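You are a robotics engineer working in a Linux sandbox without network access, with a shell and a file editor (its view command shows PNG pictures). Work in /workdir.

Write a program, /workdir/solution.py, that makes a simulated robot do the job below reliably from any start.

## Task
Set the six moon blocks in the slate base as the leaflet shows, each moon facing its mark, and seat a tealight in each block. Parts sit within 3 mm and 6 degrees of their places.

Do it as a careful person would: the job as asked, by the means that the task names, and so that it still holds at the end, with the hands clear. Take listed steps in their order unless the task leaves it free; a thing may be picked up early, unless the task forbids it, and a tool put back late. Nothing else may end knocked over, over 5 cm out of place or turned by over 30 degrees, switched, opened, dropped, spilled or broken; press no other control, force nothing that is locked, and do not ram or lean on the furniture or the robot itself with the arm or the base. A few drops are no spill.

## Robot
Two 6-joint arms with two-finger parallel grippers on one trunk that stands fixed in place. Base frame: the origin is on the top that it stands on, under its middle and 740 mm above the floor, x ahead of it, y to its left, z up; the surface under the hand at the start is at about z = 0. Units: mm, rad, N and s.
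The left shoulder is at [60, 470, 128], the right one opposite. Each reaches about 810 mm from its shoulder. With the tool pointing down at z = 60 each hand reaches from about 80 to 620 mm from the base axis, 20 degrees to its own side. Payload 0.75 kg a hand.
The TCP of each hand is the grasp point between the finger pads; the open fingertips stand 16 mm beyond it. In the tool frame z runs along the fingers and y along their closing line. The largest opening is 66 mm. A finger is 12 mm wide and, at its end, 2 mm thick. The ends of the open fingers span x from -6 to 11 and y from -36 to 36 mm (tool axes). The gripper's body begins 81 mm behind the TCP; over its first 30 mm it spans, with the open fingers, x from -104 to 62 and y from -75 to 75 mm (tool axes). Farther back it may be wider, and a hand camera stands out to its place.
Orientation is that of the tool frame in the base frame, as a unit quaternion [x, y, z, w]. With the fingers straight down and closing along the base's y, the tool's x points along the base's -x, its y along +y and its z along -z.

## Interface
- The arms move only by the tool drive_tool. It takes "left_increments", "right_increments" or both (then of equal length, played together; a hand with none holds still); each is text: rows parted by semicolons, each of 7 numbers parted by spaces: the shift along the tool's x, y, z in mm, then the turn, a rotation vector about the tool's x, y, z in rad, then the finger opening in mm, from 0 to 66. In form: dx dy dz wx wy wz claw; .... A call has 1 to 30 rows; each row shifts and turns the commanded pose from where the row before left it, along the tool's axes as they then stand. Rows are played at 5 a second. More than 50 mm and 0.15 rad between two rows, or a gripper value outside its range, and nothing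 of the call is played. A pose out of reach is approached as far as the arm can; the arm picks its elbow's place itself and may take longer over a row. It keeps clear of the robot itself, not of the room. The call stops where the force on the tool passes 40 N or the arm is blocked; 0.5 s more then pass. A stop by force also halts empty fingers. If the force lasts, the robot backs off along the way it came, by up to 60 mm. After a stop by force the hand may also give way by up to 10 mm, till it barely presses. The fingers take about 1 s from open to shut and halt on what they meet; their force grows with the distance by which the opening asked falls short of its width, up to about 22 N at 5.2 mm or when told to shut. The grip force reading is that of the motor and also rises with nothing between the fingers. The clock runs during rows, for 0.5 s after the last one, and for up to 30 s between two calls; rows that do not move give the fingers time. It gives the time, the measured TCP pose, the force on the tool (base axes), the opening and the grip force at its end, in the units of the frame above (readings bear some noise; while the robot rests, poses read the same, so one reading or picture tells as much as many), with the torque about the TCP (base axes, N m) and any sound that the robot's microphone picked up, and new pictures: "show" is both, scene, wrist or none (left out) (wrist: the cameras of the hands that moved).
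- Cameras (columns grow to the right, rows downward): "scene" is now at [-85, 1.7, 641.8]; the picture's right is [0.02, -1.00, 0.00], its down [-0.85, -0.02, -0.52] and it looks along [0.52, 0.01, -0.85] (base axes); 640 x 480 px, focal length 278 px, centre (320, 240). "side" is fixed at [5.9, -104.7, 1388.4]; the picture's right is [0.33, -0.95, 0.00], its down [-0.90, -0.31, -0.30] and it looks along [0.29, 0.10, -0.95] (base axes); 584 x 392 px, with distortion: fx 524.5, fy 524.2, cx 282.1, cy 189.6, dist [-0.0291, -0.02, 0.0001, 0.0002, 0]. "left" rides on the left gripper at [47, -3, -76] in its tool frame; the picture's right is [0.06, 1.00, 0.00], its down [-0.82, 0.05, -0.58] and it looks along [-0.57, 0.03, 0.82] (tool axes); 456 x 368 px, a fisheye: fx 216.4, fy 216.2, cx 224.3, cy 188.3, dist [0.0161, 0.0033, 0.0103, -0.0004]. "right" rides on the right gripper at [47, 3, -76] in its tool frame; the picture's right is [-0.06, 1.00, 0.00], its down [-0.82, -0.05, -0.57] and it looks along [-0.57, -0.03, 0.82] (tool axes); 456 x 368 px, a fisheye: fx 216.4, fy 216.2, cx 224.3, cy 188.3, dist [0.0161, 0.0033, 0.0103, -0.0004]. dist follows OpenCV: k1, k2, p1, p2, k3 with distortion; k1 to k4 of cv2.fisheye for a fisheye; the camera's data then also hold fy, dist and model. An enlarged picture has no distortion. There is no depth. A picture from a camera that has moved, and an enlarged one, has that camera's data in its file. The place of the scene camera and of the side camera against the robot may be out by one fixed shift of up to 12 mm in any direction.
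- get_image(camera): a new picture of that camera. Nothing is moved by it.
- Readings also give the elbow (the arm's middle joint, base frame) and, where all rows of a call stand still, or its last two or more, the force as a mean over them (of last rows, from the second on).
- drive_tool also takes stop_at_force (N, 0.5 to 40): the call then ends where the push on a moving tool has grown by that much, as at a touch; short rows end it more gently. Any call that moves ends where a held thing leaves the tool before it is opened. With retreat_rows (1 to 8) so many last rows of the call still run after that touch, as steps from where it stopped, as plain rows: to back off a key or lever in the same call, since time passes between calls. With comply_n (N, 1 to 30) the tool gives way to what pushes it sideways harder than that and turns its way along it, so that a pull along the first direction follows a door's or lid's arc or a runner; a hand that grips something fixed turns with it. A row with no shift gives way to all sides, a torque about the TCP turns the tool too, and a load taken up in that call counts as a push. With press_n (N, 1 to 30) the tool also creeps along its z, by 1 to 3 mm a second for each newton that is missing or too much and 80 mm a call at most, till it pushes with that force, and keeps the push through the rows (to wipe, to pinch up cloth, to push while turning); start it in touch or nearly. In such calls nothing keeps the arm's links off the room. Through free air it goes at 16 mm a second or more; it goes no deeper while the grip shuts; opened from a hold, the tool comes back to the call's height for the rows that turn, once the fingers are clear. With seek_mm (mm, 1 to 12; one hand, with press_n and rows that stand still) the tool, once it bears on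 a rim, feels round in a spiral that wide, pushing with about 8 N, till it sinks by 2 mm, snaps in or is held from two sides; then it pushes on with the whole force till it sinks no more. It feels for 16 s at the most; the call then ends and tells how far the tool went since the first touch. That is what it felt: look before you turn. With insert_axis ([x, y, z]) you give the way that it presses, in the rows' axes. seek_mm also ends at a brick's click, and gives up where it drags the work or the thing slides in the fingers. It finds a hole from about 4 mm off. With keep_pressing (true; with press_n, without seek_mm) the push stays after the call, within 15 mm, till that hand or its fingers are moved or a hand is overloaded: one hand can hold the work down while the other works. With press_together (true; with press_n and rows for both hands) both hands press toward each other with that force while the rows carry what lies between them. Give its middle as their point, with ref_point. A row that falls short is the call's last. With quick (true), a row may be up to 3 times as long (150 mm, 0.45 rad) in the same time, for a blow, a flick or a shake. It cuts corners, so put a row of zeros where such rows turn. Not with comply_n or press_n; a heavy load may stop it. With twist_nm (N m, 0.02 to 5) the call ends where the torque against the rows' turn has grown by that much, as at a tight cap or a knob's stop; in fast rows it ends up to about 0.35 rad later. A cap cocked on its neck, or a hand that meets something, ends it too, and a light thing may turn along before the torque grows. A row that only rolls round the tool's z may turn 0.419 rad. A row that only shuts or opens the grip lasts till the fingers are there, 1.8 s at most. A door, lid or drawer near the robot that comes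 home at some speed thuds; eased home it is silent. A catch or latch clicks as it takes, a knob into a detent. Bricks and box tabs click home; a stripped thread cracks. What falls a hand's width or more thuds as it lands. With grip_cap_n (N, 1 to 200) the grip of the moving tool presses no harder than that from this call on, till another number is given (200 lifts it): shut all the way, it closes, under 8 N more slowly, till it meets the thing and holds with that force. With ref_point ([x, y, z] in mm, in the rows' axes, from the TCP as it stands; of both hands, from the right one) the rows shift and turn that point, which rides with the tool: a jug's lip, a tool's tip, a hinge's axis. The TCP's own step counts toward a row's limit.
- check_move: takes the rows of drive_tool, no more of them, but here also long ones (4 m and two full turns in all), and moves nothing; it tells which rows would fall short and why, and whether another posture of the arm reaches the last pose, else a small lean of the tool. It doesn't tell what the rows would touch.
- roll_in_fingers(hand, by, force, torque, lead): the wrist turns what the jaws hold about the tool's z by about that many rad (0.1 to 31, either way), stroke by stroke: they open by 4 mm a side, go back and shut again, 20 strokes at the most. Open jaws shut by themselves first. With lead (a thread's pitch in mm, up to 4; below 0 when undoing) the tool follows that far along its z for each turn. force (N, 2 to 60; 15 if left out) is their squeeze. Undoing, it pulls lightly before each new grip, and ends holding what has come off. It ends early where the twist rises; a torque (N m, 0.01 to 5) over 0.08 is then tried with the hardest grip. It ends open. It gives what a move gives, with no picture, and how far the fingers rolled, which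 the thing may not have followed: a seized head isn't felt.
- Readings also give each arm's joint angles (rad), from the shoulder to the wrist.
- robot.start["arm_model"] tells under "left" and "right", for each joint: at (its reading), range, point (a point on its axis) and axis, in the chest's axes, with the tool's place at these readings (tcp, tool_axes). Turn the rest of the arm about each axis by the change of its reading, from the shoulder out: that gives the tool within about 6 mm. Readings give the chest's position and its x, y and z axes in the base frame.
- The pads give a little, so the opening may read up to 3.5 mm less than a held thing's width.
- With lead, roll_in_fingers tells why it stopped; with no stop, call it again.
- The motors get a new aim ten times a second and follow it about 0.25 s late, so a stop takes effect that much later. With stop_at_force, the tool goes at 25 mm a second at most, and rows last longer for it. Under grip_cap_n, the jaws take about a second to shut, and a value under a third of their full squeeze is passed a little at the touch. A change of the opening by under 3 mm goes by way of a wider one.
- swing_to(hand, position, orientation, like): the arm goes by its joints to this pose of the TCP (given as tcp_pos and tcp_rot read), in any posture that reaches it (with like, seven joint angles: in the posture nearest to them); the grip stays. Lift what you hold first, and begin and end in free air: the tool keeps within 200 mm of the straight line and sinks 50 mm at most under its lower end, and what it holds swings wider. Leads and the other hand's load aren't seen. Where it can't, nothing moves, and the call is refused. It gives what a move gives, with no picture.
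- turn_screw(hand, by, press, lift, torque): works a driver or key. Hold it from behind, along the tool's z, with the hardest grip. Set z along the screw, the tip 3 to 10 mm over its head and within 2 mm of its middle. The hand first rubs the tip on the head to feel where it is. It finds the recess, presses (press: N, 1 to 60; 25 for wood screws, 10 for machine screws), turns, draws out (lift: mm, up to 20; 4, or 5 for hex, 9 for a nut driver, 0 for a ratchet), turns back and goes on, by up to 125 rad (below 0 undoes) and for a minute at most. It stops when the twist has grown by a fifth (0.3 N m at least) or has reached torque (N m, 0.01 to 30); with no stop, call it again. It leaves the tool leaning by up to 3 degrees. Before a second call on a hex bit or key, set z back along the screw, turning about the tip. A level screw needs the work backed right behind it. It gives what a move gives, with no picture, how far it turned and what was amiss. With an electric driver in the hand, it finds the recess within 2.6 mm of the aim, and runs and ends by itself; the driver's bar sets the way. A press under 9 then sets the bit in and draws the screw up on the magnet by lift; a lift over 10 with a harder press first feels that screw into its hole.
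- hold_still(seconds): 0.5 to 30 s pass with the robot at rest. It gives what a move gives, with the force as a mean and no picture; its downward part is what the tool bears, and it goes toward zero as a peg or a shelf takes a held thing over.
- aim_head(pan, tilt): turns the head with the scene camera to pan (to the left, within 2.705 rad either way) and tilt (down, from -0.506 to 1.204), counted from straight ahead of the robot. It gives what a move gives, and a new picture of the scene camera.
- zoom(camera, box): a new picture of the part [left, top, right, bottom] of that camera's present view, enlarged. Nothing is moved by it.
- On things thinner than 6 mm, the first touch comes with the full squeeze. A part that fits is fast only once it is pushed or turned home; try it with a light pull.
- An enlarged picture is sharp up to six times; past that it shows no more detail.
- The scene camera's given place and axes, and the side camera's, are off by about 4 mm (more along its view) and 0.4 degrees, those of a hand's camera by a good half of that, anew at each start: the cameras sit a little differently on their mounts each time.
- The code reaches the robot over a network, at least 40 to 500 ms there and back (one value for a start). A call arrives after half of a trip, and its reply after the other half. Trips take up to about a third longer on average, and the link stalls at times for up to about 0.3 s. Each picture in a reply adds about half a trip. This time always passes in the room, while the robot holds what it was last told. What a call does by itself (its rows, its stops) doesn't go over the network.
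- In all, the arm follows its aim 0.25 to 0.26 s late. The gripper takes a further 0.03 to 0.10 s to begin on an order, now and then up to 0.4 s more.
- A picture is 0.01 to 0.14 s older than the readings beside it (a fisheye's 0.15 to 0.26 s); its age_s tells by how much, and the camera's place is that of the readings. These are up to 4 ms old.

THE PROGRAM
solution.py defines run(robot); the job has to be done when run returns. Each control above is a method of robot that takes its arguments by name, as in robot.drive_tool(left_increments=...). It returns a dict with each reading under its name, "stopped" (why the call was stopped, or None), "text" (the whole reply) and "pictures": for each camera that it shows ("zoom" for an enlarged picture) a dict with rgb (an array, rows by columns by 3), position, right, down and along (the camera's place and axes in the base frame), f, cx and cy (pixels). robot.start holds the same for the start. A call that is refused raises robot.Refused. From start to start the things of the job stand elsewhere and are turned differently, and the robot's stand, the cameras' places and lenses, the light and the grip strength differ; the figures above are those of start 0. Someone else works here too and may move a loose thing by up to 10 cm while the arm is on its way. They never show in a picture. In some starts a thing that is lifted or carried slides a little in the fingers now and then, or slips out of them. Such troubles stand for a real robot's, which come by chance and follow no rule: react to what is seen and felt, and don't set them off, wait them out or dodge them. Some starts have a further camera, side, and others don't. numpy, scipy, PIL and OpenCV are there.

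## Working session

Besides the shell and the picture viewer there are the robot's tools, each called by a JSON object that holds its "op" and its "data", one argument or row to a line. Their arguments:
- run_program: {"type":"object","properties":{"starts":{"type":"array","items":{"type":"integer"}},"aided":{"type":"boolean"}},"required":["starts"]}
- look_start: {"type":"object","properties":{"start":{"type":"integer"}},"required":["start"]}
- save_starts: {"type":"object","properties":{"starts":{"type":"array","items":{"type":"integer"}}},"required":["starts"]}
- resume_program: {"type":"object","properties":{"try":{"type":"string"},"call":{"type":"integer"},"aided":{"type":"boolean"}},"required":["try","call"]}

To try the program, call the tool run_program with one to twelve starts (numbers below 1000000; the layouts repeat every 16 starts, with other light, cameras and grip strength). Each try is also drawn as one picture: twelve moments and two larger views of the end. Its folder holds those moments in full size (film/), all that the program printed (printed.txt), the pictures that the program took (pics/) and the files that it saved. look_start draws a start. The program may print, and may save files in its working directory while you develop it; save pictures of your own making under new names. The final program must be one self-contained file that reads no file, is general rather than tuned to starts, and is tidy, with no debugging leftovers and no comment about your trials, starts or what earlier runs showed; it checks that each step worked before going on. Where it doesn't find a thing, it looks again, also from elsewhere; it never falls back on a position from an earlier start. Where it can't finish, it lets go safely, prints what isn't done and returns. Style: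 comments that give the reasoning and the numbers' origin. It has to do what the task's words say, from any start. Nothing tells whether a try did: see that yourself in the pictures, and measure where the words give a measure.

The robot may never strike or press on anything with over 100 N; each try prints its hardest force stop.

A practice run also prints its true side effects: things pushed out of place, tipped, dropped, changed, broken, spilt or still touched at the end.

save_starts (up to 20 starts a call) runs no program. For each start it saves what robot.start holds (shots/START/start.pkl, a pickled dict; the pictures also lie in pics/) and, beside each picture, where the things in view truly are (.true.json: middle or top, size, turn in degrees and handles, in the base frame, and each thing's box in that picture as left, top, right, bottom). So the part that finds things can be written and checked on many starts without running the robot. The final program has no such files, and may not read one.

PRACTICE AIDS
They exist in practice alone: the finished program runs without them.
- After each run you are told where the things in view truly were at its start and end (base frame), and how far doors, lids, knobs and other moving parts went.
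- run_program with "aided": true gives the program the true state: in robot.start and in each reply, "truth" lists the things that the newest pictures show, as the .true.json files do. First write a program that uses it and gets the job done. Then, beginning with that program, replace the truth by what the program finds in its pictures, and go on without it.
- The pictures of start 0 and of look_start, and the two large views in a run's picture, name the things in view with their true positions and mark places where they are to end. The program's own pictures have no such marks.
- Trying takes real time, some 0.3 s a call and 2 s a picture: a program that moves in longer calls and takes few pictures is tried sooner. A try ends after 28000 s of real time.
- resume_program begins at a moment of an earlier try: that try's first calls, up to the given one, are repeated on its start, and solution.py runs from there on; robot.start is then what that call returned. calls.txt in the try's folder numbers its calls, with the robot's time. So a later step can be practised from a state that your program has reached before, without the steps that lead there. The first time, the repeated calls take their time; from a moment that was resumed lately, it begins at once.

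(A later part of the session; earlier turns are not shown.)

```bash
cd /workdir && sed -n 1200,1560p solution.py
```

```text
        for detour in detours:
            path, spare = self.arc(np.array([ends[0], *detour, goal]))
            if spare >= 0:
                return path
            if spare > most:
                best, most = path, spare
        if best is None:
            raise Trouble(f"the {self.hand} hand has no free way")
        return best

    def travel(self, goal):
        self.follow(self.route(goal))

    def park(self):
        if norm(self.T[:3, 3] - self.parking[:3, 3]) > 40:
            self.travel(self.parking)

    # ---- looking

    def picture(self, box=PICTURE_BOX):
        view = View(self.robot.zoom(camera=self.hand, box=box)["pictures"]["zoom"], self.mat)
        self.mat = view.mat
        return view

    def fingers(self, T):
        return [(FingerShape(side, self.width), T) for side in (-1, 1)]

    def find_mount(self):
        """The camera sits some millimetres off its given place; the fingertips show by how much."""
        view, given, fingers = self.picture(), self.mount, self.fingers(np.eye(4))
        fit = Fit(lambda x: [(view, shift(*x) @ given, fingers, [0, 1])], [3, 3, 3], (20, 14, 9, 6, 4, 3, 2))
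        self.mount = shift(*fit.x) @ given

    def roughly(self, view, members, wanted, moved, spread, count):
        """A random search for the twist x that best lays outlines, moved by moved(x), on the picture.

        The members' poses, and what `moved` gives, are in the tool's frame.
        """
        back, up = inv(self.mount), self.T[2, :3] @ self.mount[:3, :3]
        scene, edges = [(shape, back @ T) for shape, T in members], [np.zeros((0, 7))]
        for k in wanted:
            part, T = outline_in(view, scene, k, up), members[k][1]
            edges.append(np.c_[apply(T, part[:, :3]), part[:, 3:6] @ T[:3, :3].T, part[:, 6]])
        edges = np.vstack(edges)
        if len(edges) < 10:
            return np.zeros(6)
        edges = edges[::1 + len(edges) // 300]

        def score(guesses, blur):
            return in_batches(view.match, back @ moved(guesses), edges, blur) - 0.004 * norm(guesses / spread) ** 2

        guesses = spread * self.table.rng.standard_normal((count, 6))
        return narrow(score, guesses, (5, 4, 3, 2, 2, 1.5), self.table.rng)[0]

    def leeway(self, part, widened):
        """By how much a part may be shifted and turned from where the hand expects it."""
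        disc = part and part.shape is TEALIGHT and not widened
        if not self.held:
            shifts, turns = [6 + 3 * widened] * 3, [0.1 + 0.05 * widened] * 3
        elif disc:
            # A disc tells little of its lean and distance, so at first it is taken to slide just downward.
            # Only a camera right above it can tell that from a shift to the side.
            slant = norm(unit((self.T @ self.mount)[:3, 3] - self.T[:3, 3])[:2])
            shifts = [max(0.15, 0.05 / (0.03 + slant ** 2)), 0.5, 3]
        else:
            # Between the pads a part can slide and swing, but hardly move along the closing line.
            shifts, turns = ([8, 1.5, 8], [0.03, 0.25, 0.03]) if widened else ([3, 1.5, 3], [0.03, 0.07, 0.03])
        return np.r_[shifts, [0.003] * 3 if disc else turns]

    def match(self, view, things, part, widened):
        """Fits to a picture the hand's pose, x[:6], the part's in the hand, x[6:12], and three things' places."""
        guess, practised = self.T, len(self.lessons) > 1

        def members(x):
            T = guess @ twist(x[:6])
            return ([(thing.shape, slid(thing.T, v)) for thing, v in zip(things, x[12:].reshape(-1, 3))]
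                    + [(thing.shape, thing.T) for thing in things[3:]]
                    + ([(part.shape, T @ slipped(guess, x[6:12]) @ self.grip)] if part else []) + self.fingers(T))

        # At first the hand may be 15 mm and 6 degrees off; later looks find it within a third of that.
        doubt = np.repeat([4, 0.02] if practised and not widened else [9, 0.05], 3)
        sliding, x = self.leeway(part, widened), np.zeros(21)
        nearby = [(shape, inv(guess) @ T) for shape, T in members(x)]
        wanted = [k for k, thing in enumerate(things) if thing.shape is not LEAFLET and not thing.askew]
        x[:6] = self.roughly(view, nearby, wanted, lambda x: inv(twist(x)), doubt, 2000 if doubt[0] < 5 else 10000)
        starts = [x]
        if part:
            # An edge behind the part can mislead the search, so the fit also starts from no slip at all.
            wanted.append(len(things))
            slip = self.roughly(view, nearby, wanted[-1:], functools.partial(slipped, guess), sliding,
                                8000 if sliding[0] > 5 else 2000)
            starts.append(np.r_[x[:6], slip, x[12:]])
        return max((Fit(lambda x: [(view, guess @ twist(x[:6]) @ self.mount, members(x), wanted)],
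                        np.r_[doubt, sliding, [0.5, 0.5, 0.005] * 3], (6, 4, 3, 2, 2), start) for start in starts),
                   key=lambda fit: fit.merit)

    def look(self, target=None):
        """Finds the hand's true pose, how it holds its part, and the places of what is near."""
        view, guess, table, part = self.picture(), self.T, self.table, self.held
        if target and target.askew and not part:
            # The map has an askew thing only roughly, so it is measured from the hand, like a held one.
            part, self.grip = target, inv(guess) @ target.T
        things = sorted((thing for thing in table.things if thing is not part), key=lambda thing: (
            thing is not target, thing.shape.distance(apply(inv(thing.T), guess[:3, 3]))))
        count = len(things)
        for widened in False, True:
            fit = self.match(view, things, part, widened)
            whole = fit.support(*range(count), unseen=1)
            if part and fit.support(count, unseen=0) < 0.6:
                astray = part
            # The blocks that stand in the base may hide nearly all of it; then they speak for it.
            elif target in things and fit.support(0, unseen=1) < 0.5 and not (target.shape is BASE and whole > 0.7):
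                astray = target
            elif whole < 0.45:
                astray = None
            else:
                break
        else:
            if astray and not self.held:
                table.forget(astray)
                self.look()
            name = astray.shape.name if astray else "table"
            raise Trouble(f"the {self.hand} hand doesn't find the {name} as it should be")
        if fit.support(*range(count)):
            self.learn(guess @ twist(fit.x[:6]))
        if part:
            self.grip = slipped(guess, fit.x[6:12]) @ self.grip
            part.T = self.T @ self.grip
        for thing, v in zip(things, fit.x[12:].reshape(-1, 3)):
            thing.T = slid(thing.T, v)
        camera, fingers = self.T @ self.mount, self.fingers(self.T)
        if target and not self.held and table.turned_over(target, view, camera, fingers):
            raise Trouble(f"the {target.shape.name} has its top at the other end")
        table.read_moons(view, camera, fingers)
        table.discover(view, camera, False, fingers)

    def inspect(self, block):
        """Reads a block's sides in an enlarged picture; the block stands in the middle of the view."""
        self.look(block)
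        self.table.read_moons(self.picture(self.MIDDLE_BOX), self.T @ self.mount, self.fingers(self.T))

    # ---- taking and setting down

    def holding(self):
        """The pads give, so the opening reads up to 3.5 mm less than the part's width."""
        return bool(self.held) and self.width > self.held.shape.width - 6

    def body(self):
        """Points on the hand and on what it holds, in the tool's frame."""
        if not self.held:
            return hand_points(self.opening)
        return np.vstack([hand_points(self.width), apply(self.grip, self.held.shape.hull_points())])

    def arrive(self, target, goal, height):
        """Goes to at least this height above goal(), well clear of everything, and looks."""
        heights = height + np.arange(0.0, 100.0, 5.0)
        heights = heights[:max(1, np.sum(self.excess(shift(z=heights + 20) @ goal()) < 0))]
        room = self.table.clearance(shift(z=heights) @ goal(), self.body(), self.held)
        above = shift(z=heights[np.argmax(room >= min(MARGIN, room.max()))]) @ goal()
        self.follow(np.concatenate([self.route(self.swung(shift(z=20) @ above, -0.02)), [self.swung(above, -0.006)]]))
        self.look(target)

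    def line_up(self, target, goal, height):
        """Comes down to this height above goal() and looks, till little is left to correct.

        A joint that turns round has play and friction to take up, which costs 1 to 3 mm. So the
        hand only sinks, and the waist stops about 1 mm short and always finishes the same way.
        """
        for _ in range(5):
            above = self.swung(shift(z=height) @ goal(), -0.002)
            start = shift(z=max(self.T[2, 3] - above[2, 3], 18)) @ self.swung(above, -0.012)
            self.follow([start, above], 10)
            self.look(target)
            off = np.abs(apply(self.T, self.feet()) - apply(self.swung(goal(), -0.002), self.feet()))[:, :2].max()
            if off < 1.6:
                return

    def feet(self):
        """What has to find its way in, in the tool's frame: the held part's foot, or the fingertips."""
        if not self.held:
            return grid([0], [-20, 20], [FINGERTIP])
        half = BLOCK_SIDE / 2 if self.held.shape in BLOCKS else 0
        return apply(self.grip, grid([-half, half], [-half, half], [0]))

    def sink(self, goal):
        """The last way down. The hand isn't turned any more, and the rest is corrected at once."""
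        way = (apply(goal, self.feet()) - apply(self.T, self.feet())).mean(0)
        self.follow([shift(*way[:2], -3) @ self.T, shift(*way) @ self.T], 5, touching=True)

    def work_in(self, target, goal):
        """Sinks the held part to goal(), and gives how far its foot stays above that.

        Where it stops short, on the rim or by the joints' friction, the aim goes past the goal by
        what the picture shows to be missing. Steps of 2.5 mm keep the push under about 20 N.
        A part that is over 3 mm to the side is not dragged along, as that could tip a block.
        """
        lead = np.zeros(3)
        for _ in range(3):
            self.sink(shift(*lead) @ goal())
            self.look(target)
            miss = apply(self.T, self.feet()) - apply(goal(), self.feet())
            if miss[:, 2].max() < 2 or norm(miss.mean(0)[:2]) > 3:
                break
            lead -= np.clip(miss.mean(0), -2.5, 2.5)
        return miss[:, 2].max()

    def pick(self, thing, grasp):
        """Takes a thing; `grasp` is the tool's pose in the thing's frame."""
        def goal():
            return thing.T @ grasp

        depth = thing.top - apply(goal(), [0, 0, FINGERTIP])[2]
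        self.opening = opening_for(thing.shape)
        self.arrive(thing, goal, depth + 30)
        self.line_up(thing, goal, depth + 8)
        self.sink(goal())
        if (self.T - goal())[2, 3] > 1.5:
            self.sink(goal())
        self.set_fingers(0.0)
        if not -5 < self.width - thing.shape.width < 3:
            raise Trouble(f"the fingers didn't close on the {thing.shape.name}")
        self.held, self.grip = thing, inv(self.T) @ thing.T
        self.grip[1, 3] -= apply(self.grip, thing.shape.middle)[1]         # the fingers centre it

    def place(self, target, destination):
        """Seats the held part in the target's pocket or recess; destination() is its pose there."""
        def goal():
            """The fingertips stay above the rim; a part that is held low falls the last bit."""
            T = destination() @ inv(self.grip)
            tips = apply(T, grid([-5, 5], [0], [FINGERTIP]))[:, 2].min() - destination()[2, 3]
            return shift(z=np.clip(RECESS_DEPTH + 0.5 - tips, 0, 3)) @ T

        self.arrive(target, goal, RECESS_DEPTH + 25)
        for _ in range(4):
            if self.table.clearance(goal()[None], hand_points(self.width), self.held, target) < 0:
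                raise Trouble(f"the {self.held.shape.name} has turned too far in the fingers")
            self.line_up(target, goal, RECESS_DEPTH + 8)
            # A part that is more than halfway in drops the rest of the way.
            if self.work_in(target, goal) < RECESS_DEPTH / 2:
                self.held.T = destination()
                return self.let_go()
        raise Trouble(f"the {self.held.shape.name} won't go into its place")

    def put_down(self, destination):
        """Sets the held part on the table, where a few millimetres don't matter."""
        def goal():
            return destination @ inv(self.grip)

        with contextlib.suppress(Trouble):
            self.arrive(None, goal, 25)
        if norm(self.T[:2, 3] - goal()[:2, 3]) > 40 or not self.holding():
            raise Trouble(f"the {self.held.shape.name} didn't get to the free spot")
        self.follow([shift(z=8) @ goal()], 10)
        self.sink(shift(z=-1.5) @ goal())
        self.held.T = shift(*(self.T @ self.grip - destination)[:2, 3]) @ destination
        self.let_go()

    def let_go(self):
        """Opens the fingers, at first no wider than needed, and draws the hand up."""
        self.set_fingers(min(self.width + 19, FULL_OPENING))
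        self.held = None
        self.follow([shift(z=45) @ self.T], 15)
        self.opening = FULL_OPENING


# ---------------------------------------------------------------- planning
# Leaning the tool about its closing line keeps the pads flat on the part and adds to the reach.
TILTS = np.radians([0, 8, -8, 16, -16, 23, -23, 30, -30, 36, -36, 44, -44, 52, -52])
TURNS = turn(2, np.arange(24) * np.pi / 12)
# Setting a thing down on the way costs as much as a long stretch or a tight squeeze.
DETOUR = 5.0
Move = collections.namedtuple("Move", "cost thing hand grasp end final")


def grasps(shape, tilts):
    """The tool's poses in a part's frame, by the side that it faces and by its lean.

    A block is held 24 mm under its top, near its centre of mass. A tealight is held by its top
    8 mm, so the fingertips stay 2 mm above the block when it is seated.
    """
    depth = 24.0 if shape in BLOCKS else 9.0 - 3 * np.abs(np.sin(tilts))
    height = np.where(np.cos(tilts) > 0, shape.height - depth, depth)
    return TURNS[:, None] @ shift(z=height) @ DOWN @ turn(1, tilts) @ shift(z=-FINGERTIP)


def leaning(angle):
    """A cost for leaning the tool. Past 36 degrees a part's weight works hard against the grip."""
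    return (angle / np.radians(35)) ** 2 + np.maximum(np.degrees(np.abs(angle)) - 36, 0) / 2


def laying(shape, grip):
    """How a part that is held so can be set on the table, and the cost of that.

    Where the grip doesn't let it stand upright, a block is laid on its side, for two more grips
    at 45 degrees. A tealight would roll away so. It is let go at 58 degrees, short of the 64
    at which it balances, and as low as the gripper's body allows; it tips onto its bottom.
    The last resort is to leave a part upside down, in a handier place.
    """
    axis, side = np.r_[0, 0, 0, unit(grip[1, :2]), 0], 90 if shape in BLOCKS else 58
    rests = np.array([shape.resting(twist(angle * axis)) for angle in np.radians([0, side, -side, 180])])
    tools = rests @ inv(grip)
    falls = np.maximum(3 - apply(tools, hand_points(FULL_OPENING))[..., 2].min(1), 0)
    costs = leaning(np.pi - lean_of(tools)) + falls * (5 if shape in BLOCKS else 0.5)
    costs += np.array([0, 1, 1, 4]) * (2 * DETOUR + 2 * leaning(np.pi / 4))
    k = np.argmin(costs)
    return shift(z=falls[k]) @ rests[k], costs[k]


@functools.lru_cache(maxsize=None)
def all_round(shape):
    """Grasps at every lean, and the cost of setting the part down from each."""
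    options = grasps(shape, np.radians(np.arange(-178, 180, 4)))
    return options, np.array([laying(shape, inv(grasp))[1] for grasp in options[0]])


def reaching(hand, poses):
    """A cost for the arm's strain at these poses and above them."""
    return np.maximum(hand.strain(poses), hand.strain(shift(z=HOVER) @ poses))


def crowding(table, poses, opening, *without):
    """A cost for having the hand at these poses: it grows as other things come near."""
    room = table.clearance(poses, hand_points(opening), *without)
    return np.where(room > 3, (np.maximum(16 - room, 0) / 7) ** 2, np.inf)


class Planner:
    """Finds the cheapest next move for one thing."""

    def __init__(self, table, hands, thing):
        self.table, self.hands, self.thing = table, hands, thing
        self.grasps = grasps(thing.shape, TILTS)
        self.sides = np.arange(0, len(TURNS), 6 if thing.shape in BLOCKS else 1)
        self.taking = self.costs(thing.T)[0]

    def gripping(self, T, grasps):
        """The cost of these grasps on the thing at the pose T, for each hand."""
        tools, middle = T @ grasps, apply(T, self.thing.shape.middle)
        costs = np.stack([reaching(hand, tools) for hand in self.hands])
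        # The hand comes straight down, so its closing line has to be nearly level.
        slant = np.abs(tools[..., 2, 1])
        costs += leaning(np.pi - lean_of(tools)) + np.where(slant < 0.25, (slant / 0.1) ** 2, np.inf)
        reached = np.isfinite(costs).any(0)
        # The fingers may come right down to what a tealight stands in.
        under = [other for other in self.table.things
                 if other.top < middle[2] + 3 and other.shape.distance(apply(inv(other.T), middle)) < 12]
        costs[:, reached] += crowding(self.table, tools[reached], opening_for(self.thing.shape), self.thing, *under)
        return costs

    def costs(self, T):
        """The cost of a grip on the thing at the poses T @ TURNS, by turn, hand, side and lean."""
        facing = (np.arange(len(TURNS))[:, None] + self.sides) % len(TURNS)
        return self.gripping(T, self.grasps)[:, facing].swapaxes(0, 1)

    def righting(self, T=None):
        """For a toppled thing, a grip from as near its top end as can be. The move's end is left open."""
        options, later = all_round(self.thing.shape)
        costs = self.gripping(self.thing.T if T is None else T, options[self.sides]) + later
        hand, side, lean = np.unravel_index(np.argmin(costs), costs.shape)
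        return Move(costs.min(), self.thing, self.hands[hand], options[self.sides[side], lean], None, False)
```

```bash
cd /workdir && sed -n 1560,1883p solution.py
```

```text
    def setting_down(self, hand):
        """A pose on a free spot that suits the hand's grip on the thing, and its posture."""
        rest = laying(self.thing.shape, hand.grip)[0]
        spots = (self.table.free_spots(self.thing)[:, None] @ TURNS @ rest).reshape(-1, 4, 4)
        tools = spots @ inv(hand.grip)
        costs = (reaching(hand, tools) + norm(hand.joints(tools) - hand.motors) + np.linspace(0, 5, len(spots)))
        reached = np.isfinite(costs)
        costs[reached] += crowding(self.table, tools[reached], FULL_OPENING, self.thing)
        some = np.argsort(costs)[:800:5]
        if lean_of(rest) > np.radians(64):
            costs[some] += [min(self.righting(T).cost, 200) for T in spots[some]]
        if np.isinf(costs[some[0]]):
            raise Trouble(f"there is no room to set the {self.thing.shape.name} down")
        return spots[some[np.argmin(costs[some])]]

    def cheapest(self, T, costs, final):
        """The cheapest move to one of the poses T @ TURNS, which have these costs."""
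        total = self.taking + costs
        k, hand, side, lean = np.unravel_index(np.argmin(total), total.shape)
        return Move(total.min(), self.thing, self.hands[hand], self.grasps[self.sides[side], lean], T @ TURNS[k], final)

    def aside(self, onward=0.0, dislike=lambda poses: 0.0):
        """The cheapest move to a free spot. It counts the next grip there, and `onward` for that grip."""
        best = self.cheapest(self.thing.T, np.full((1, 1, 1, 1), np.inf), False)
        good_enough = self.taking.min() + np.min(onward) + DETOUR + 1.5
        for tried, spot in enumerate(self.table.free_spots(self.thing)):
            if best.cost <= good_enough + (tried / 100) ** 2:
                break
            there = self.costs(spot)
            later = (there + onward).min((1, 2, 3)) + dislike(spot @ TURNS) + DETOUR
            best = min(best, self.cheapest(spot, there + later[:, None, None, None], False), key=lambda move: move.cost)
        return best

    def toward(self, destination):
        """The cheapest move to the destination or on the way there. A tealight has no front."""
        giving = self.costs(destination)[:1 if self.thing.shape in BLOCKS else None]
        if self.table.intruders(self.thing, destination):
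            giving += np.inf
        best = self.cheapest(destination, giving, True)
        if best.cost > self.taking.min() + giving.min() + DETOUR:
            best = min(best, self.aside(giving.min(0)), key=lambda move: move.cost)
        return best


def vantage(table, hands, point, distance, worth=lambda eyes: 0):
    """A hand, and a pose in which its camera looks at a point from a place of much worth."""
    yaw, tilt = grid(np.arange(24) * np.pi / 12, np.radians([-20, -10, 0, 10, 20, 30])).T
    options = []
    for hand in hands:
        cameras = shift(*point) @ turn(2, yaw) @ DOWN @ turn(1, tilt) @ pose(hand.mount[:3, :3]) @ shift(z=-distance)
        tools = cameras @ inv(hand.mount)
        costs = hand.strain(tools) + tilt ** 2 - worth(cameras[:, :3, 3]) + 0.1 * np.abs(hand.joints(tools)[:, 5])
        costs[table.clearance(tools, hand_points(FULL_OPENING)) < 35] = np.inf
        options.append((costs.min(), hand, tools[np.argmin(costs)]))
    cost, hand, T = min(options, key=lambda option: option[0])
    if not np.isfinite(cost):
        raise Trouble("no hand can get a view of the place")
    return hand, T


# ---------------------------------------------------------------- the job
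LOOKOUTS = grid([300, 120, 480], [0, 250, -250, 430, -430], [20])       # a hand's picture spans about 300 mm


def berth(base, block):
    """A block's place in the base, with its moon to the mark."""
    return seat(base, block.shape.phase) @ turn(2, -block.moon_side() * np.pi / 2)


def apart(thing, T):
    """How far a thing's corners are from where they would be at the pose T; a tealight may be turned."""
    points = thing.shape.corners if thing.shape in BLOCKS else [[0, 0, 0], [0, 0, thing.shape.height]]
    return norm(apply(thing.T, points) - apply(T, points)).max()


class Job:
    def __init__(self, robot):
        shoulders = [np.add(robot.start["chest position"], robot.start["arm_model"][hand]["point"][1])
                     for hand in ("left", "right")]
        self.robot, self.table = robot, Table(robot, shoulders)
        self.hands = [Hand(robot, hand, self.table) for hand in ("left", "right")]
        self.peeks, self.lookouts, self.begun = collections.Counter(), list(LOOKOUTS), False

    def park(self, *but):
        for hand in self.hands:
            if hand not in but:
                hand.park()

    def visit(self, hands, point, distance, worth=lambda eyes: 0):
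        """Brings the handier of these hands' cameras to look at a point."""
        hand, T = vantage(self.table, hands, point, distance, worth)
        self.park(hand)
        hand.shunned.append(T)
        hand.travel(T)
        return hand

    def planner(self, thing):
        return Planner(self.table, self.hands, thing)

    # ---- what is done

    def block_is_set(self, pocket):
        base, block = self.table.first(BASE), self.table.first(BLOCKS[pocket])
        return bool(base and block and block.moon_side() is not None and apart(block, berth(base, block)) < 3.5)

    def tealight_in(self, block):
        return next((tealight for tealight in self.table.tealights if apart(tealight, recess(block)) < 2.7), None)

    def loose(self):
        """The blocks that are not set, in the leaflet's order, and the tealights that are not seated."""
        blocks = sorted(self.table.blocks, key=lambda block: block.shape.phase)
        seated = [self.tealight_in(block) for block in blocks]
        return ([block for block in blocks if not self.block_is_set(block.shape.phase)]
                + [tealight for tealight in self.table.tealights if tealight not in seated])

    def undone(self):
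        blocks = [self.table.first(shape) for shape in BLOCKS]
        return ([f"the {shape.name} is not set" for k, shape in enumerate(BLOCKS) if not self.block_is_set(k)]
                + [f"the {shape.name} has no tealight" for shape, block in zip(BLOCKS, blocks)
                   if not (block and self.tealight_in(block))])

    # ---- looking

    def begin(self):
        self.park()
        self.table.first_survey()
        for hand in self.hands:
            hand.find_mount()
        self.begun = True

    def practise(self, hand):
        """Two looks at the base show an arm the errors of its readings."""
        base = self.table.first(BASE)
        near_end = min((seat(base, pocket)[:3, 3] for pocket in (0, 5)), key=lambda end: norm(end - hand.shoulder))
        self.visit([hand], base.middle if hand.lessons else near_end, 280).look()

    def look_around(self):
        """Looks for what the scene camera can't see, from one more place above the table."""
        if not self.lookouts:
            raise GivingUp(f"the {self.table.missing()[0].name} is nowhere to be seen")
        with contextlib.suppress(Trouble):
            self.visit(self.hands, self.lookouts.pop(0), 300).look()

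    def find_moon(self, block):
        """Looks at the sides that have not been seen, or else turns one of them to the scene camera."""
        if block.moon.max() < -0.1 or np.sort(block.moon)[-2] >= 0.1:
            block.moon[:] = 0
        unseen = -turn(2, np.flatnonzero(block.moon > -0.45) * np.pi / 2)[:, :3, 1]

        def worth(eyes):
            return 5 * np.clip(unit(eyes - block.middle) @ block.T[:3, :3] @ unseen.T - 0.25, 0, 0.3).sum(1) / 0.3

        def dislike(poses):
            return 5 * (1 + (unit(poses[:, :3, 3]) * (poses[:, :3, :3] @ unseen[0])).sum(1))

        self.peeks[block] += 1
        if self.peeks[block] % 4:
            self.visit(self.hands, block.middle, 200, worth).inspect(block)
        else:
            self.move(block, None, lambda planner: planner.aside(dislike=dislike))

    # ---- moving things

    def ghosts(self):
        """The blocks as they will stand in the base."""
        return [Thing(shape, seat(self.table.first(BASE), pocket)) for pocket, shape in enumerate(BLOCKS)]

    def out_of_the_way(self, planner, *places):
        """A move to a spot that is far from these places, and handy even when the base is full."""
        def dislike(poses):
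            return sum(np.maximum(160 - norm(poses[:, :2, 3] - T[:2, 3]), 0) / 5 for T in places)

        with self.table.pretending(self.table.things + self.ghosts()):
            return planner.aside(dislike=dislike)

    def walled_in(self):
        """A loose thing that the blocks set before its turn would make hard to get at."""
        bare = [thing for thing in self.table.things if thing.shape in (BASE, LEAFLET)]

        def cost(thing, ghosts):
            with self.table.pretending(bare + ghosts):
                return self.planner(thing).taking.min()

        for thing in self.loose():
            ghosts = self.ghosts()[:thing.shape.phase if thing.shape in BLOCKS else None]
            if cost(thing, ghosts) > cost(thing, []) + DETOUR:
                return thing

    def making_room(self, move, places, plan):
        """The move, or else one that sets aside a neighbour which makes it much dearer."""
        table, loose = self.table, self.loose()
        others = [other for other in table.blocks + table.tealights if other is not move.thing]
        others.sort(key=lambda other: (other not in loose, min(norm(other.T[:2, 3] - T[:2, 3]) for T in places)))

        def without(things, *instead):
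            with table.pretending([thing for thing in table.things if thing not in things] + list(instead)):
                return plan(self.planner(move.thing))

        for count in range(1, len(others) + 1):
            eased = without(others[:count])
            # What is in its place already is taken out only if nothing else helps.
            if eased.cost + DETOUR < move.cost and (others[count - 1] in loose or np.isinf(move.cost)):
                wrist = move.thing.T @ eased.grasp @ shift(z=-WRIST_TO_TCP)
                for other in others[count - 1::-1]:
                    clearing = self.out_of_the_way(self.planner(other), other.T, wrist, *places)
                    if clearing.cost + without(others[:count], Thing(other.shape, clearing.end)).cost < move.cost:
                        return clearing
                break
        return move

    def move(self, thing, target, plan, *places):
        """Makes the move that plan(planner) gives, or room for it. Its end rides with the target."""
        move = plan(self.planner(thing))
        if move.cost > 2.5 * DETOUR:
            move = self.making_room(move, (thing.T, *places), plan)
        if np.isinf(move.cost):
            raise Trouble(f"no hand can move the {thing.shape.name} as needed")
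        thing, hand = move.thing, move.hand
        self.park(hand)
        # Should the move fail, the next plan prefers other postures.
        shunned = hand.shunned
        hand.shunned = shunned + [T @ move.grasp for T in (thing.T, move.end) if T is not None]
        relative = inv(target.T) @ move.end if move.final else None
        hand.pick(thing, move.grasp)
        if move.final:
            hand.place(target, lambda: target.T @ relative)
        elif move.end is None:
            self.empty(hand)
        else:
            hand.put_down(move.end)
        hand.shunned = shunned
        hand.park()
        self.table.survey(thing)

    def bring(self, thing, target, destination):
        self.move(thing, target, lambda planner: planner.toward(destination), destination)

    def seat_tealight(self, tealights):
        """Pairs the loose tealights with empty blocks so that few need a detour, and seats the first."""
        empty = [block for block in map(self.table.first, BLOCKS) if not self.tealight_in(block)]
        planners = [self.planner(tealight) for tealight in tealights]
        giving = [planners[0].costs(recess(block)).min(0) for block in empty]
        costs = np.array([[min((planner.taking + give).min(), 2 * DETOUR) for give in giving] for planner in planners])
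        # A tealight that lies askew on a block comes first, as it is in the way of any other.
        k, j = min(zip(*linear_sum_assignment(costs)), key=lambda pair: (tealights[pair[0]].T[2, 3] < 20, pair[1]))
        self.bring(tealights[k], empty[j], recess(empty[j]))

    # ---- the whole

    def step(self):
        """Does the next thing that the map shows to be left, in the leaflet's order."""
        table, base, loose = self.table, self.table.first(BASE), self.loose()
        pocket = next((pocket for pocket in range(6) if not self.block_is_set(pocket)), None)
        unpractised = [hand for hand in self.hands if len(hand.lessons) < 2]
        if not table.missing():
            self.lookouts = list(LOOKOUTS)
        if base and unpractised:
            self.practise(unpractised[0])
        elif table.missing() and (self.lookouts or not base or not loose):
            self.look_around()
        elif toppled := [thing for thing in loose if thing.toppled]:
            self.move(min(toppled, key=lambda thing: self.planner(thing).righting().cost), None, Planner.righting)
        elif pocket is None:
            self.seat_tealight(loose)
        elif not (block := table.first(BLOCKS[pocket])):
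            self.look_around()
        elif block.moon_side() is None:
            self.find_moon(block)
        elif thing := self.walled_in():
            self.move(thing, None, self.out_of_the_way)
        else:
            self.bring(block, base, berth(base, block))

    def empty(self, hand):
        """Sets down what a hand holds. How it comes to rest is in doubt, so it is looked for anew."""
        thing, T = hand.held, self.planner(hand.held).setting_down(hand)
        hand.shunned.append(T @ inv(hand.grip))
        hand.put_down(T)
        self.table.forget(thing)

    def clear_hands(self):
        for hand in self.hands:
            if hand.holding():
                self.empty(hand)
            elif hand.held:
                self.table.forget(hand.held)
                hand.held = None
            if hand.opening == 0:
                hand.let_go()
        self.park()

    def work(self):
        """Twelve moves and about as many looks do the job; the rest of the steps are for mishaps."""
        troubles = 0
        for _ in range(90):
            try:
                if not self.begun:
                    self.begin()
                elif troubles:
                    self.clear_hands()
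                    self.table.survey()
                if not self.undone():
                    return
                self.step()
                troubles = 0
            # A fit to a poor picture can leave numpy without a solution, which is a ValueError.
            except (Trouble, self.robot.Refused, ValueError) as trouble:
                print(trouble)
                troubles += 1
                if troubles == 8:
                    raise GivingUp("eight tries in a row have failed") from trouble


def run(robot):
    job = Job(robot)
    try:
        job.work()
    except GivingUp as reason:
        print(f"Giving up: {reason}.")
    for _ in range(3):
        with contextlib.suppress(Trouble, robot.Refused):
            job.clear_hands()
    print("; ".join(job.undone()) or "All six blocks are set, each with its tealight.")
```

{"op": "run_program", "data": {
  "starts": [20000,31009,42018,53027,64036,75045,86054,97063],
  "aided": false
}}

```text
start 20000: the program ran to its end; ended at 590 s after 297 calls; force stops 0; side effects: none; picture: runs/025_start20000/film.png
truly, at the start (base frame, mm): slate base middle [427.0, 55.0, 8.0], turned -91.0 degrees; thin crescent moon block middle [139.0, -78.0, 23.0], turned -108.0 degrees; wide crescent moon block middle [485.0, 343.0, 26.0], turned 5.0 degrees; half moon block middle [375.0, -384.0, 29.0], turned 30.0 degrees; gibbous moon block middle [315.0, 438.0, 32.0], turned 54.0 degrees; nearly full moon block middle [528.0, 71.0, 35.0], turned -15.0 degrees; full moon block middle [511.0, 423.0, 38.0], turned -64.0 degrees; unlit tealight middle [412.0, 302.0, 9.0], turned 89.0 degrees; unlit tealight middle [294.0, 184.0, 9.0], turned -78.0 degrees; unlit tealight middle [524.0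, 203.0, 9.0], turned -52.0 degrees; unlit tealight middle [434.0, -190.0, 9.0], turned 124.0 degrees; unlit tealight middle [379.0, -277.0, 9.0], turned -166.0 degrees; unlit tealight middle [309.0, 32.0, 9.0], turned -36.0 degrees; leaflet middle [680.0, 121.0, 133.0], turned -90.0 degrees
truly, at the end (base frame, mm): slate base middle [427.0, 55.0, 8.0], turned -91.0 degrees; thin crescent moon block middle [437.0, 215.0, 31.0], turned -91.0 degrees; wide crescent moon block middle [436.0, 151.0, 34.0], turned -91.0 degrees; half moon block middle [434.0, 87.0, 37.0], turned -91.0 degrees; gibbous moon block middle [434.0, 23.0, 40.0], turned -91.0 degrees; nearly full moon block middle [432.0, -41.0, 43.0], turned -91.0 degrees; full moon block middle [431.0, -105.0, 46.0], turned -91.0 degrees; unlit tealight middle [434.0, 23.0, 72.0], turned 60.0 degrees; unlit tealight middle [435.0, 151.0, 60.0], turned -151.0 degrees; unlit tealight middle [435.0, 87.0, 66.0], turned -89.0 degrees; unlit tealight middle [432.0, -41.0, 78.0], turned 101.0 degrees; unlit tealight middle [430.0, -105.0, 84.0], turned -112.0 degrees; unlit tealight middle [437.0, 216.0, 54.0], turned -101.0 degrees; new pane middle [260.0, -700.0, 12.0], turned -70.0 degrees; cracked pane middle [495.0, -670.0, 12.0], turned -90.0 degrees; top dome middle [265.0, 800.0, 23.0], turned -90.0 degrees
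All six blocks are set, each with its tealight.

start 31009: the program ran to its end; ended at 698 s after 309 calls; force stops 0; side effects: none; picture: runs/025_start31009/film.png
truly, at the start (base frame, mm): slate base middle [336.0, -4.0, 8.0], turned -90.0 degrees; thin crescent moon block middle [223.0, -361.0, 23.0], turned -114.0 degrees; wide crescent moon block middle [198.0, 360.0, 26.0], turned 33.0 degrees; half moon block middle [113.0, -238.0, 29.0], turned 49.0 degrees; gibbous moon block middle [172.0, 264.0, 32.0], turned 91.0 degrees; nearly full moon block middle [464.0, -204.0, 35.0], turned -111.0 degrees; full moon block middle [462.0, 218.0, 38.0], turned 12.0 degrees; unlit tealight middle [174.0, -84.0, 9.0], turned 17.0 degrees; unlit tealight middle [292.0, 268.0, 9.0], turned 164.0 degrees; unlit tealight middle [456.0, 103.0, 9.0], turned 78.0 degrees; unlit tealight middle [180.0, 86.0, 9.0], turned 13.0 degrees; unlit tealight middle [320.0, -360.0, 9.0], turned -59.0 degrees; unlit tealight middle [247.0, -159.0, 9.0], turned 0.0 degrees; leaflet middle [629.0, -30.0, 133.0], turned -90.0 degrees
truly, at the end (base frame, mm): slate base middle [336.0, -4.0, 8.0], turned -90.0 degrees; thin crescent moon block middle [343.0, 157.0, 31.0], turned -90.0 degrees; wide crescent moon block middle [343.0, 93.0, 34.0], turned -90.0 degrees; half moon block middle [343.0, 29.0, 37.0], turned -90.0 degrees; gibbous moon block middle [343.0, -35.0, 40.0], turned -90.0 degrees; nearly full moon block middle [343.0, -99.0, 43.0], turned -90.0 degrees; full moon block middle [343.0, -164.0, 46.0], turned -90.0 degrees; unlit tealight middle [343.0, -163.0, 84.0], turned -46.0 degrees; unlit tealight middle [344.0, 93.0, 60.0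], turned 90.0 degrees; unlit tealight middle [343.0, 29.0, 66.0], turned 57.0 degrees; unlit tealight middle [344.0, 157.0, 54.0], turned -43.0 degrees; unlit tealight middle [343.0, -34.0, 72.0], turned -151.0 degrees; unlit tealight middle [343.0, -99.0, 78.0], turned 80.0 degrees; tent spire middle [295.0, 700.0, 34.0], turned -90.0 degrees; top dome middle [215.0, 700.0, 23.0], turned -90.0 degrees; large dome middle [215.0, 775.0, 30.0], turned -90.0 degrees
the left arm fell short: out of reach
All six blocks are set, each with its tealight.

start 42018: the program ran to its end; ended at 720 s after 314 calls; force stops 0; side effects: none; picture: runs/025_start42018/film.png
truly, at the start (base frame, mm): slate base middle [421.0, -44.0, 8.0], turned 78.0 degrees; thin crescent moon block middle [258.0, -245.0, 23.0], turned 144.0 degrees; wide crescent moon block middle [271.0, 417.0, 26.0], turned -17.0 degrees; half moon block middle [340.0, -362.0, 29.0], turned 121.0 degrees; gibbous moon block middle [316.0, 203.0, 32.0], turned -3.0 degrees; nearly full moon block middle [502.0, -304.0, 35.0], turned -28.0 degrees; full moon block middle [529.0, 323.0, 38.0], turned -92.0 degrees; unlit tealight middle [213.0, 177.0, 9.0], turned -87.0 degrees; unlit tealight middle [127.0, -44.0, 9.0], turned -166.0 degrees; unlit tealight middle [320.0, 337.0, 9.0], turned 171.0 degrees; unlit tealight middle [271.0, -67.0, 9.0], turned 61.0 degrees; unlit tealight middle [113.0, -310.0, 9.0], turned -112.0 degrees; unlit tealight middle [198.0, -158.0, 9.0], turned -68.0 degrees; leaflet middle [629.0, -30.0, 133.0], turned -90.0 degrees
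truly, at the end (base frame, mm): slate base middle [421.0, -44.0, 8.0], turned 78.0 degrees; thin crescent moon block middle [382.0, -199.0, 31.0], turned 78.0 degrees; wide crescent moon block middle [395.0, -137.0, 34.0], turned 79.0 degrees; half moon block middle [407.0, -74.0, 37.0], turned 78.0 degrees; gibbous moon block middle [421.0, -12.0, 40.0], turned 79.0 degrees; nearly full moon block middle [433.0, 51.0, 43.0], turned 78.0 degrees; full moon block middle [447.0, 113.0, 46.0], turned 78.0 degrees; unlit tealight middle [447.0, 113.0, 84.0], turned 63.0 degrees; unlit tealight middle [420.0, -12.0, 72.0], turned 8.0 degrees; unlit tealight middle [433.0, 50.0, 78.0], turned -110.0 degrees; unlit tealight middle [395.0, -136.0, 60.0], turned -169.0 degrees; unlit tealight middle [382.0, -199.0, 54.0], turned -52.0 degrees; unlit tealight middle [407.0, -74.0, 66.0], turned 74.0 degrees; tent spire middle [295.0, 700.0, 34.0], turned -90.0 degrees; top dome middle [215.0, 700.0, 23.0], turned -90.0 degrees; large dome middle [215.0, 775.0, 30.0], turned -90.0 degrees
the right hand doesn't find the half moon block as it should be
All six blocks are set, each with its tealight.

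start 53027: the program ran to its end; ended at 613 s after 308 calls; force stops 0; side effects: none; picture: runs/025_start53027/film.png
truly, at the start (base frame, mm): slate base middle [378.0, 70.0, 8.0], turned -90.0 degrees; thin crescent moon block middle [116.0, -36.0, 23.0], turned -4.0 degrees; wide crescent moon block middle [544.0, 331.0, 26.0], turned -89.0 degrees; half moon block middle [336.0, -181.0, 29.0], turned 31.0 degrees; gibbous moon block middle [498.0, 411.0, 32.0], turned 46.0 degrees; nearly full moon block middle [476.0, -71.0, 35.0], turned -47.0 degrees; full moon block middle [197.0, 402.0, 38.0], turned 120.0 degrees; unlit tealight middle [113.0, 208.0, 9.0], turned 82.0 degrees; unlit tealight middle [485.0, 189.0, 9.0], turned 0.0 degrees; unlit tealight middle [480.0, 87.0, 9.0], turned -5.0 degrees; unlit tealight middle [284.0, 360.0, 9.0], turned -106.0 degrees; unlit tealight middle [208.0, 178.0, 9.0], turned 49.0 degrees; unlit tealight middle [222.0, 60.0, 9.0], turned 171.0 degrees; cracked pane middle [445.0, -670.0, 12.0], turned -90.0 degrees; leaflet middle [629.0, 70.0, 133.0], turned -90.0 degrees; new pane middle [210.0, -700.0, 12.0], turned -70.0 degrees
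truly, at the end (base frame, mm): slate base middle [378.0, 70.0, 8.0], turned -90.0 degrees; thin crescent moon block middle [386.0, 230.0, 31.0], turned -90.0 degrees; wide crescent moon block middle [385.0, 166.0, 34.0], turned -90.0 degrees; half moon block middle [385.0, 103.0, 37.0], turned -90.0 degrees; gibbous moon block middle [385.0, 39.0, 40.0], turned -90.0 degrees; nearly full moon block middle [386.0, -26.0, 43.0], turned -90.0 degrees; full moon block middle [385.0, -89.0, 46.0], turned -90.0 degrees; unlit tealight middle [385.0, 166.0, 60.0], turned 57.0 degrees; unlit tealight middle [384.0, 103.0, 66.0], turned -150.0 degrees; unlit tealight middle [385.0, 39.0, 72.0], turned -54.0 degrees; unlit tealight middle [386.0, 229.0, 54.0], turned 90.0 degrees; unlit tealight middle [385.0, -25.0, 78.0], turned -56.0 degrees; unlit tealight middle [384.0, -89.0, 84.0], turned 168.0 degrees; new pane middle [210.0, -700.0, 12.0], turned -70.0 degrees; cracked pane middle [445.0, -670.0, 12.0], turned -90.0 degrees; tent spire middle [295.0, 800.0, 34.0], turned -90.0 degrees
the left hand doesn't find the tealight as it should be
All six blocks are set, each with its tealight.

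start 64036: the program ran to its end; ended at 571 s after 289 calls; force stops 0; side effects: none; picture: runs/025_start64036/film.png
truly, at the start (base frame, mm): slate base middle [228.0, 70.0, 8.0], turned -90.0 degrees; thin crescent moon block middle [374.0, -292.0, 23.0], turned -18.0 degrees; wide crescent moon block middle [349.0, 414.0, 26.0], turned -130.0 degrees; half moon block middle [80.0, -175.0, 29.0], turned -174.0 degrees; gibbous moon block middle [141.0, 278.0, 32.0], turned -75.0 degrees; nearly full moon block middle [405.0, -189.0, 35.0], turned 115.0 degrees; full moon block middle [107.0, 94.0, 38.0], turned -131.0 degrees; unlit tealight middle [114.0, 199.0, 9.0], turned 115.0 degrees; unlit tealight middle [197.0, 322.0, 9.0], turned -169.0 degrees; unlit tealight middle [83.0, 7.0, 9.0], turned -21.0 degrees; unlit tealight middle [17.0, 99.0, 9.0], turned -101.0 degrees; unlit tealight middle [191.0, -187.0, 9.0], turned 166.0 degrees; unlit tealight middle [320.0, 82.0, 9.0], turned -79.0 degrees; leaflet middle [470.0, 87.0, 133.0], turned -91.0 degrees
truly, at the end (base frame, mm): slate base middle [228.0, 70.0, 8.0], turned -90.0 degrees; thin crescent moon block middle [235.0, 230.0, 31.0], turned -90.0 degrees; wide crescent moon block middle [235.0, 167.0, 34.0], turned -90.0 degrees; half moon block middle [235.0, 102.0, 37.0], turned -90.0 degrees; gibbous moon block middle [235.0, 39.0, 40.0], turned -90.0 degrees; nearly full moon block middle [236.0, -25.0, 43.0], turned -90.0 degrees; full moon block middle [235.0, -89.0, 46.0], turned -90.0 degrees; unlit tealight middle [234.0, 39.0, 72.0], turned 127.0 degrees; unlit tealight middle [235.0, 101.0, 66.0], turned -158.0 degrees; unlit tealight middle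 [236.0, -25.0, 78.0], turned -102.0 degrees; unlit tealight middle [235.0, 167.0, 60.0], turned -148.0 degrees; unlit tealight middle [235.0, -89.0, 84.0], turned -119.0 degrees; unlit tealight middle [235.0, 230.0, 54.0], turned 152.0 degrees; cracked pane middle [295.0, -670.0, 12.0], turned -90.0 degrees; new pane middle [60.0, -700.0, 12.0], turned -70.0 degrees; tent spire middle [145.0, 800.0, 34.0], turned -90.0 degrees
All six blocks are set, each with its tealight.

start 75045: the program ran to its end; ended at 732 s after 344 calls; force stops 0; side effects: none; picture: runs/025_start75045/film.png
truly, at the start (base frame, mm): slate base middle [422.0, -7.0, 8.0], turned -91.0 degrees; thin crescent moon block middle [141.0, -116.0, 23.0], turned 81.0 degrees; wide crescent moon block middle [394.0, 319.0, 26.0], turned 49.0 degrees; half moon block middle [218.0, -351.0, 29.0], turned 87.0 degrees; gibbous moon block middle [147.0, 245.0, 32.0], turned 150.0 degrees; nearly full moon block middle [478.0, -302.0, 35.0], turned -173.0 degrees; full moon block middle [522.0, 305.0, 38.0], turned -171.0 degrees; unlit tealight middle [252.0, 163.0, 9.0], turned -115.0 degrees; unlit tealight middle [334.0, 166.0, 9.0], turned -167.0 degrees; unlit tealight middle [518.0, 2.0, 9.0], turned 18.0 degrees; unlit tealight middle [236.0, 23.0, 9.0], turned -30.0 degrees; unlit tealight middle [523.0, 113.0, 9.0], turned 4.0 degrees; unlit tealight middle [216.0, -179.0, 9.0], turned 85.0 degrees; leaflet middle [679.0, 20.0, 133.0], turned -90.0 degrees
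truly, at the end (base frame, mm): slate base middle [423.0, -7.0, 8.0], turned -91.0 degrees; thin crescent moon block middle [431.0, 154.0, 31.0], turned -91.0 degrees; wide crescent moon block middle [430.0, 90.0, 34.0], turned -91.0 degrees; half moon block middle [430.0, 25.0, 37.0], turned -91.0 degrees; gibbous moon block middle [429.0, -38.0, 40.0], turned -90.0 degrees; nearly full moon block middle [428.0, -103.0, 43.0], turned -91.0 degrees; full moon block middle [428.0, -167.0, 46.0], turned -90.0 degrees; unlit tealight middle [429.0, 90.0, 60.0], turned 101.0 degrees; unlit tealight middle [431.0, 154.0, 54.0], turned -55.0 degrees; unlit tealight middle [428.0, -38.0, 72.0], turned -147.0 degrees; unlit tealight middle [428.0, -104.0, 78.0], turned -36.0 degrees; unlit tealight middle [429.0, 26.0, 66.0], turned -66.0 degrees; unlit tealight middle [428.0, -167.0, 84.0], turned 31.0 degrees; top dome middle [265.0, 750.0, 23.0], turned -90.0 degrees; tent spire middle [345.0, 750.0, 34.0], turned -90.0 degrees; new pane middle [260.0, -750.0, 12.0], turned -70.0 degrees
the left hand doesn't find the full moon block as it should be
All six blocks are set, each with its tealight.

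start 86054: the program ran to its end; ended at 603 s after 308 calls; force stops 0; side effects: none; picture: runs/025_start86054/film.png
truly, at the start (base frame, mm): slate base middle [328.0, 70.0, 8.0], turned -90.0 degrees; thin crescent moon block middle [196.0, -260.0, 23.0], turned 44.0 degrees; wide crescent moon block middle [361.0, 334.0, 26.0], turned -90.0 degrees; half moon block middle [334.0, -344.0, 29.0], turned 19.0 degrees; gibbous moon block middle [188.0, 98.0, 32.0], turned -134.0 degrees; nearly full moon block middle [562.0, -221.0, 35.0], turned -121.0 degrees; full moon block middle [422.0, 111.0, 38.0], turned 78.0 degrees; unlit tealight middle [193.0, 264.0, 9.0], turned -132.0 degrees; unlit tealight middle [477.0, 412.0, 9.0], turned 175.0 degrees; unlit tealight middle [238.0, -63.0, 9.0], turned -138.0 degrees; unlit tealight middle [227.0, 394.0, 9.0], turned -120.0 degrees; unlit tealight middle [121.0, -22.0, 9.0], turned 66.0 degrees; unlit tealight middle [80.0, 118.0, 9.0], turned 153.0 degrees; leaflet middle [579.0, 70.0, 133.0], turned -90.0 degrees
truly, at the end (base frame, mm): slate base middle [328.0, 70.0, 8.0], turned -90.0 degrees; thin crescent moon block middle [335.0, 231.0, 31.0], turned -90.0 degrees; wide crescent moon block middle [335.0, 167.0, 34.0], turned -90.0 degrees; half moon block middle [335.0, 102.0, 37.0], turned -90.0 degrees; gibbous moon block middle [336.0, 38.0, 40.0], turned -90.0 degrees; nearly full moon block middle [335.0, -26.0, 43.0], turned -90.0 degrees; full moon block middle [335.0, -90.0, 46.0], turned -90.0 degrees; unlit tealight middle [334.0, 102.0, 66.0], turned 60.0 degrees; unlit tealight middle [335.0, 167.0, 60.0], turned -178.0 degrees; unlit tealight middle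 [336.0, -26.0, 78.0], turned -85.0 degrees; unlit tealight middle [335.0, 38.0, 72.0], turned -90.0 degrees; unlit tealight middle [335.0, -90.0, 84.0], turned 33.0 degrees; unlit tealight middle [336.0, 231.0, 54.0], turned 76.0 degrees; cracked pane middle [395.0, -670.0, 12.0], turned -90.0 degrees; new pane middle [160.0, -700.0, 12.0], turned -70.0 degrees; tent spire middle [245.0, 800.0, 34.0], turned -90.0 degrees
All six blocks are set, each with its tealight.

start 97063: the program ran to its end; ended at 794 s after 384 calls; force stops 0; side effects: none; picture: runs/025_start97063/film.png
truly, at the start (base frame, mm): slate base middle [443.0, -5.0, 8.0], turned -80.0 degrees; thin crescent moon block middle [149.0, -261.0, 23.0], turned 53.0 degrees; wide crescent moon block middle [361.0, 331.0, 26.0], turned 103.0 degrees; half moon block middle [528.0, -420.0, 29.0], turned -29.0 degrees; gibbous moon block middle [235.0, 299.0, 32.0], turned -63.0 degrees; nearly full moon block middle [644.0, -234.0, 35.0], turned 59.0 degrees; full moon block middle [346.0, 252.0, 38.0], turned 98.0 degrees; unlit tealight middle [500.0, 274.0, 9.0], turned 18.0 degrees; unlit tealight middle [158.0, 173.0, 9.0], turned 55.0 degrees; unlit tealight middle [244.0, 1.0, 9.0], turned -13.0 degrees; unlit tealight middle [316.0, 18.0, 9.0], turned 68.0 degrees; unlit tealight middle [204.0, -178.0, 9.0], turned -128.0 degrees; unlit tealight middle [420.0, -294.0, 9.0], turned -13.0 degrees; leaflet middle [653.0, 56.0, 133.0], turned -87.0 degrees
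truly, at the end (base frame, mm): slate base middle [443.0, -5.0, 8.0], turned -80.0 degrees; thin crescent moon block middle [421.0, 154.0, 31.0], turned -80.0 degrees; wide crescent moon block middle [433.0, 91.0, 34.0], turned -80.0 degrees; half moon block middle [445.0, 27.0, 37.0], turned -80.0 degrees; gibbous moon block middle [456.0, -36.0, 40.0], turned -81.0 degrees; nearly full moon block middle [467.0, -98.0, 43.0], turned -80.0 degrees; full moon block middle [478.0, -161.0, 46.0], turned -80.0 degrees; unlit tealight middle [445.0, 27.0, 66.0], turned -97.0 degrees; unlit tealight middle [421.0, 154.0, 54.0], turned 170.0 degrees; unlit tealight middle [432.0, 90.0, 60.0], turned -87.0 degrees; unlit tealight middle [466.0, -98.0, 78.0], turned 57.0 degrees; unlit tealight middle [455.0, -36.0, 72.0], turned -66.0 degrees; unlit tealight middle [479.0, -161.0, 84.0], turned -107.0 degrees; top dome middle [265.0, 700.0, 23.0], turned -90.0 degrees; tent spire middle [345.0, 700.0, 34.0], turned -90.0 degrees; large dome middle [265.0, 775.0, 30.0], turned -90.0 degrees
the right hand doesn't find the nearly full moon block as it should be
All six blocks are set, each with its tealight.
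```

```bash
cd /workdir && ls runs/025_start31009 && grep -n -i "reach\|far as" runs/025_start31009/calls.txt | cut -c1-600 | head; sed -n 1,6p runs/025_start31009/calls.txt | cut -c1-300; md5sum solution.py
```

```text
calls.txt
film
film.png
pics
printed.txt
solution.py
1 4.4 s drive_tool
2 8.5 s drive_tool
3 10.0 s aim_head
4 10.6 s get_image
5 11.9 s zoom
6 12.8 s zoom
c9410394ddfa7d9704222c8838b02dec  solution.py
```

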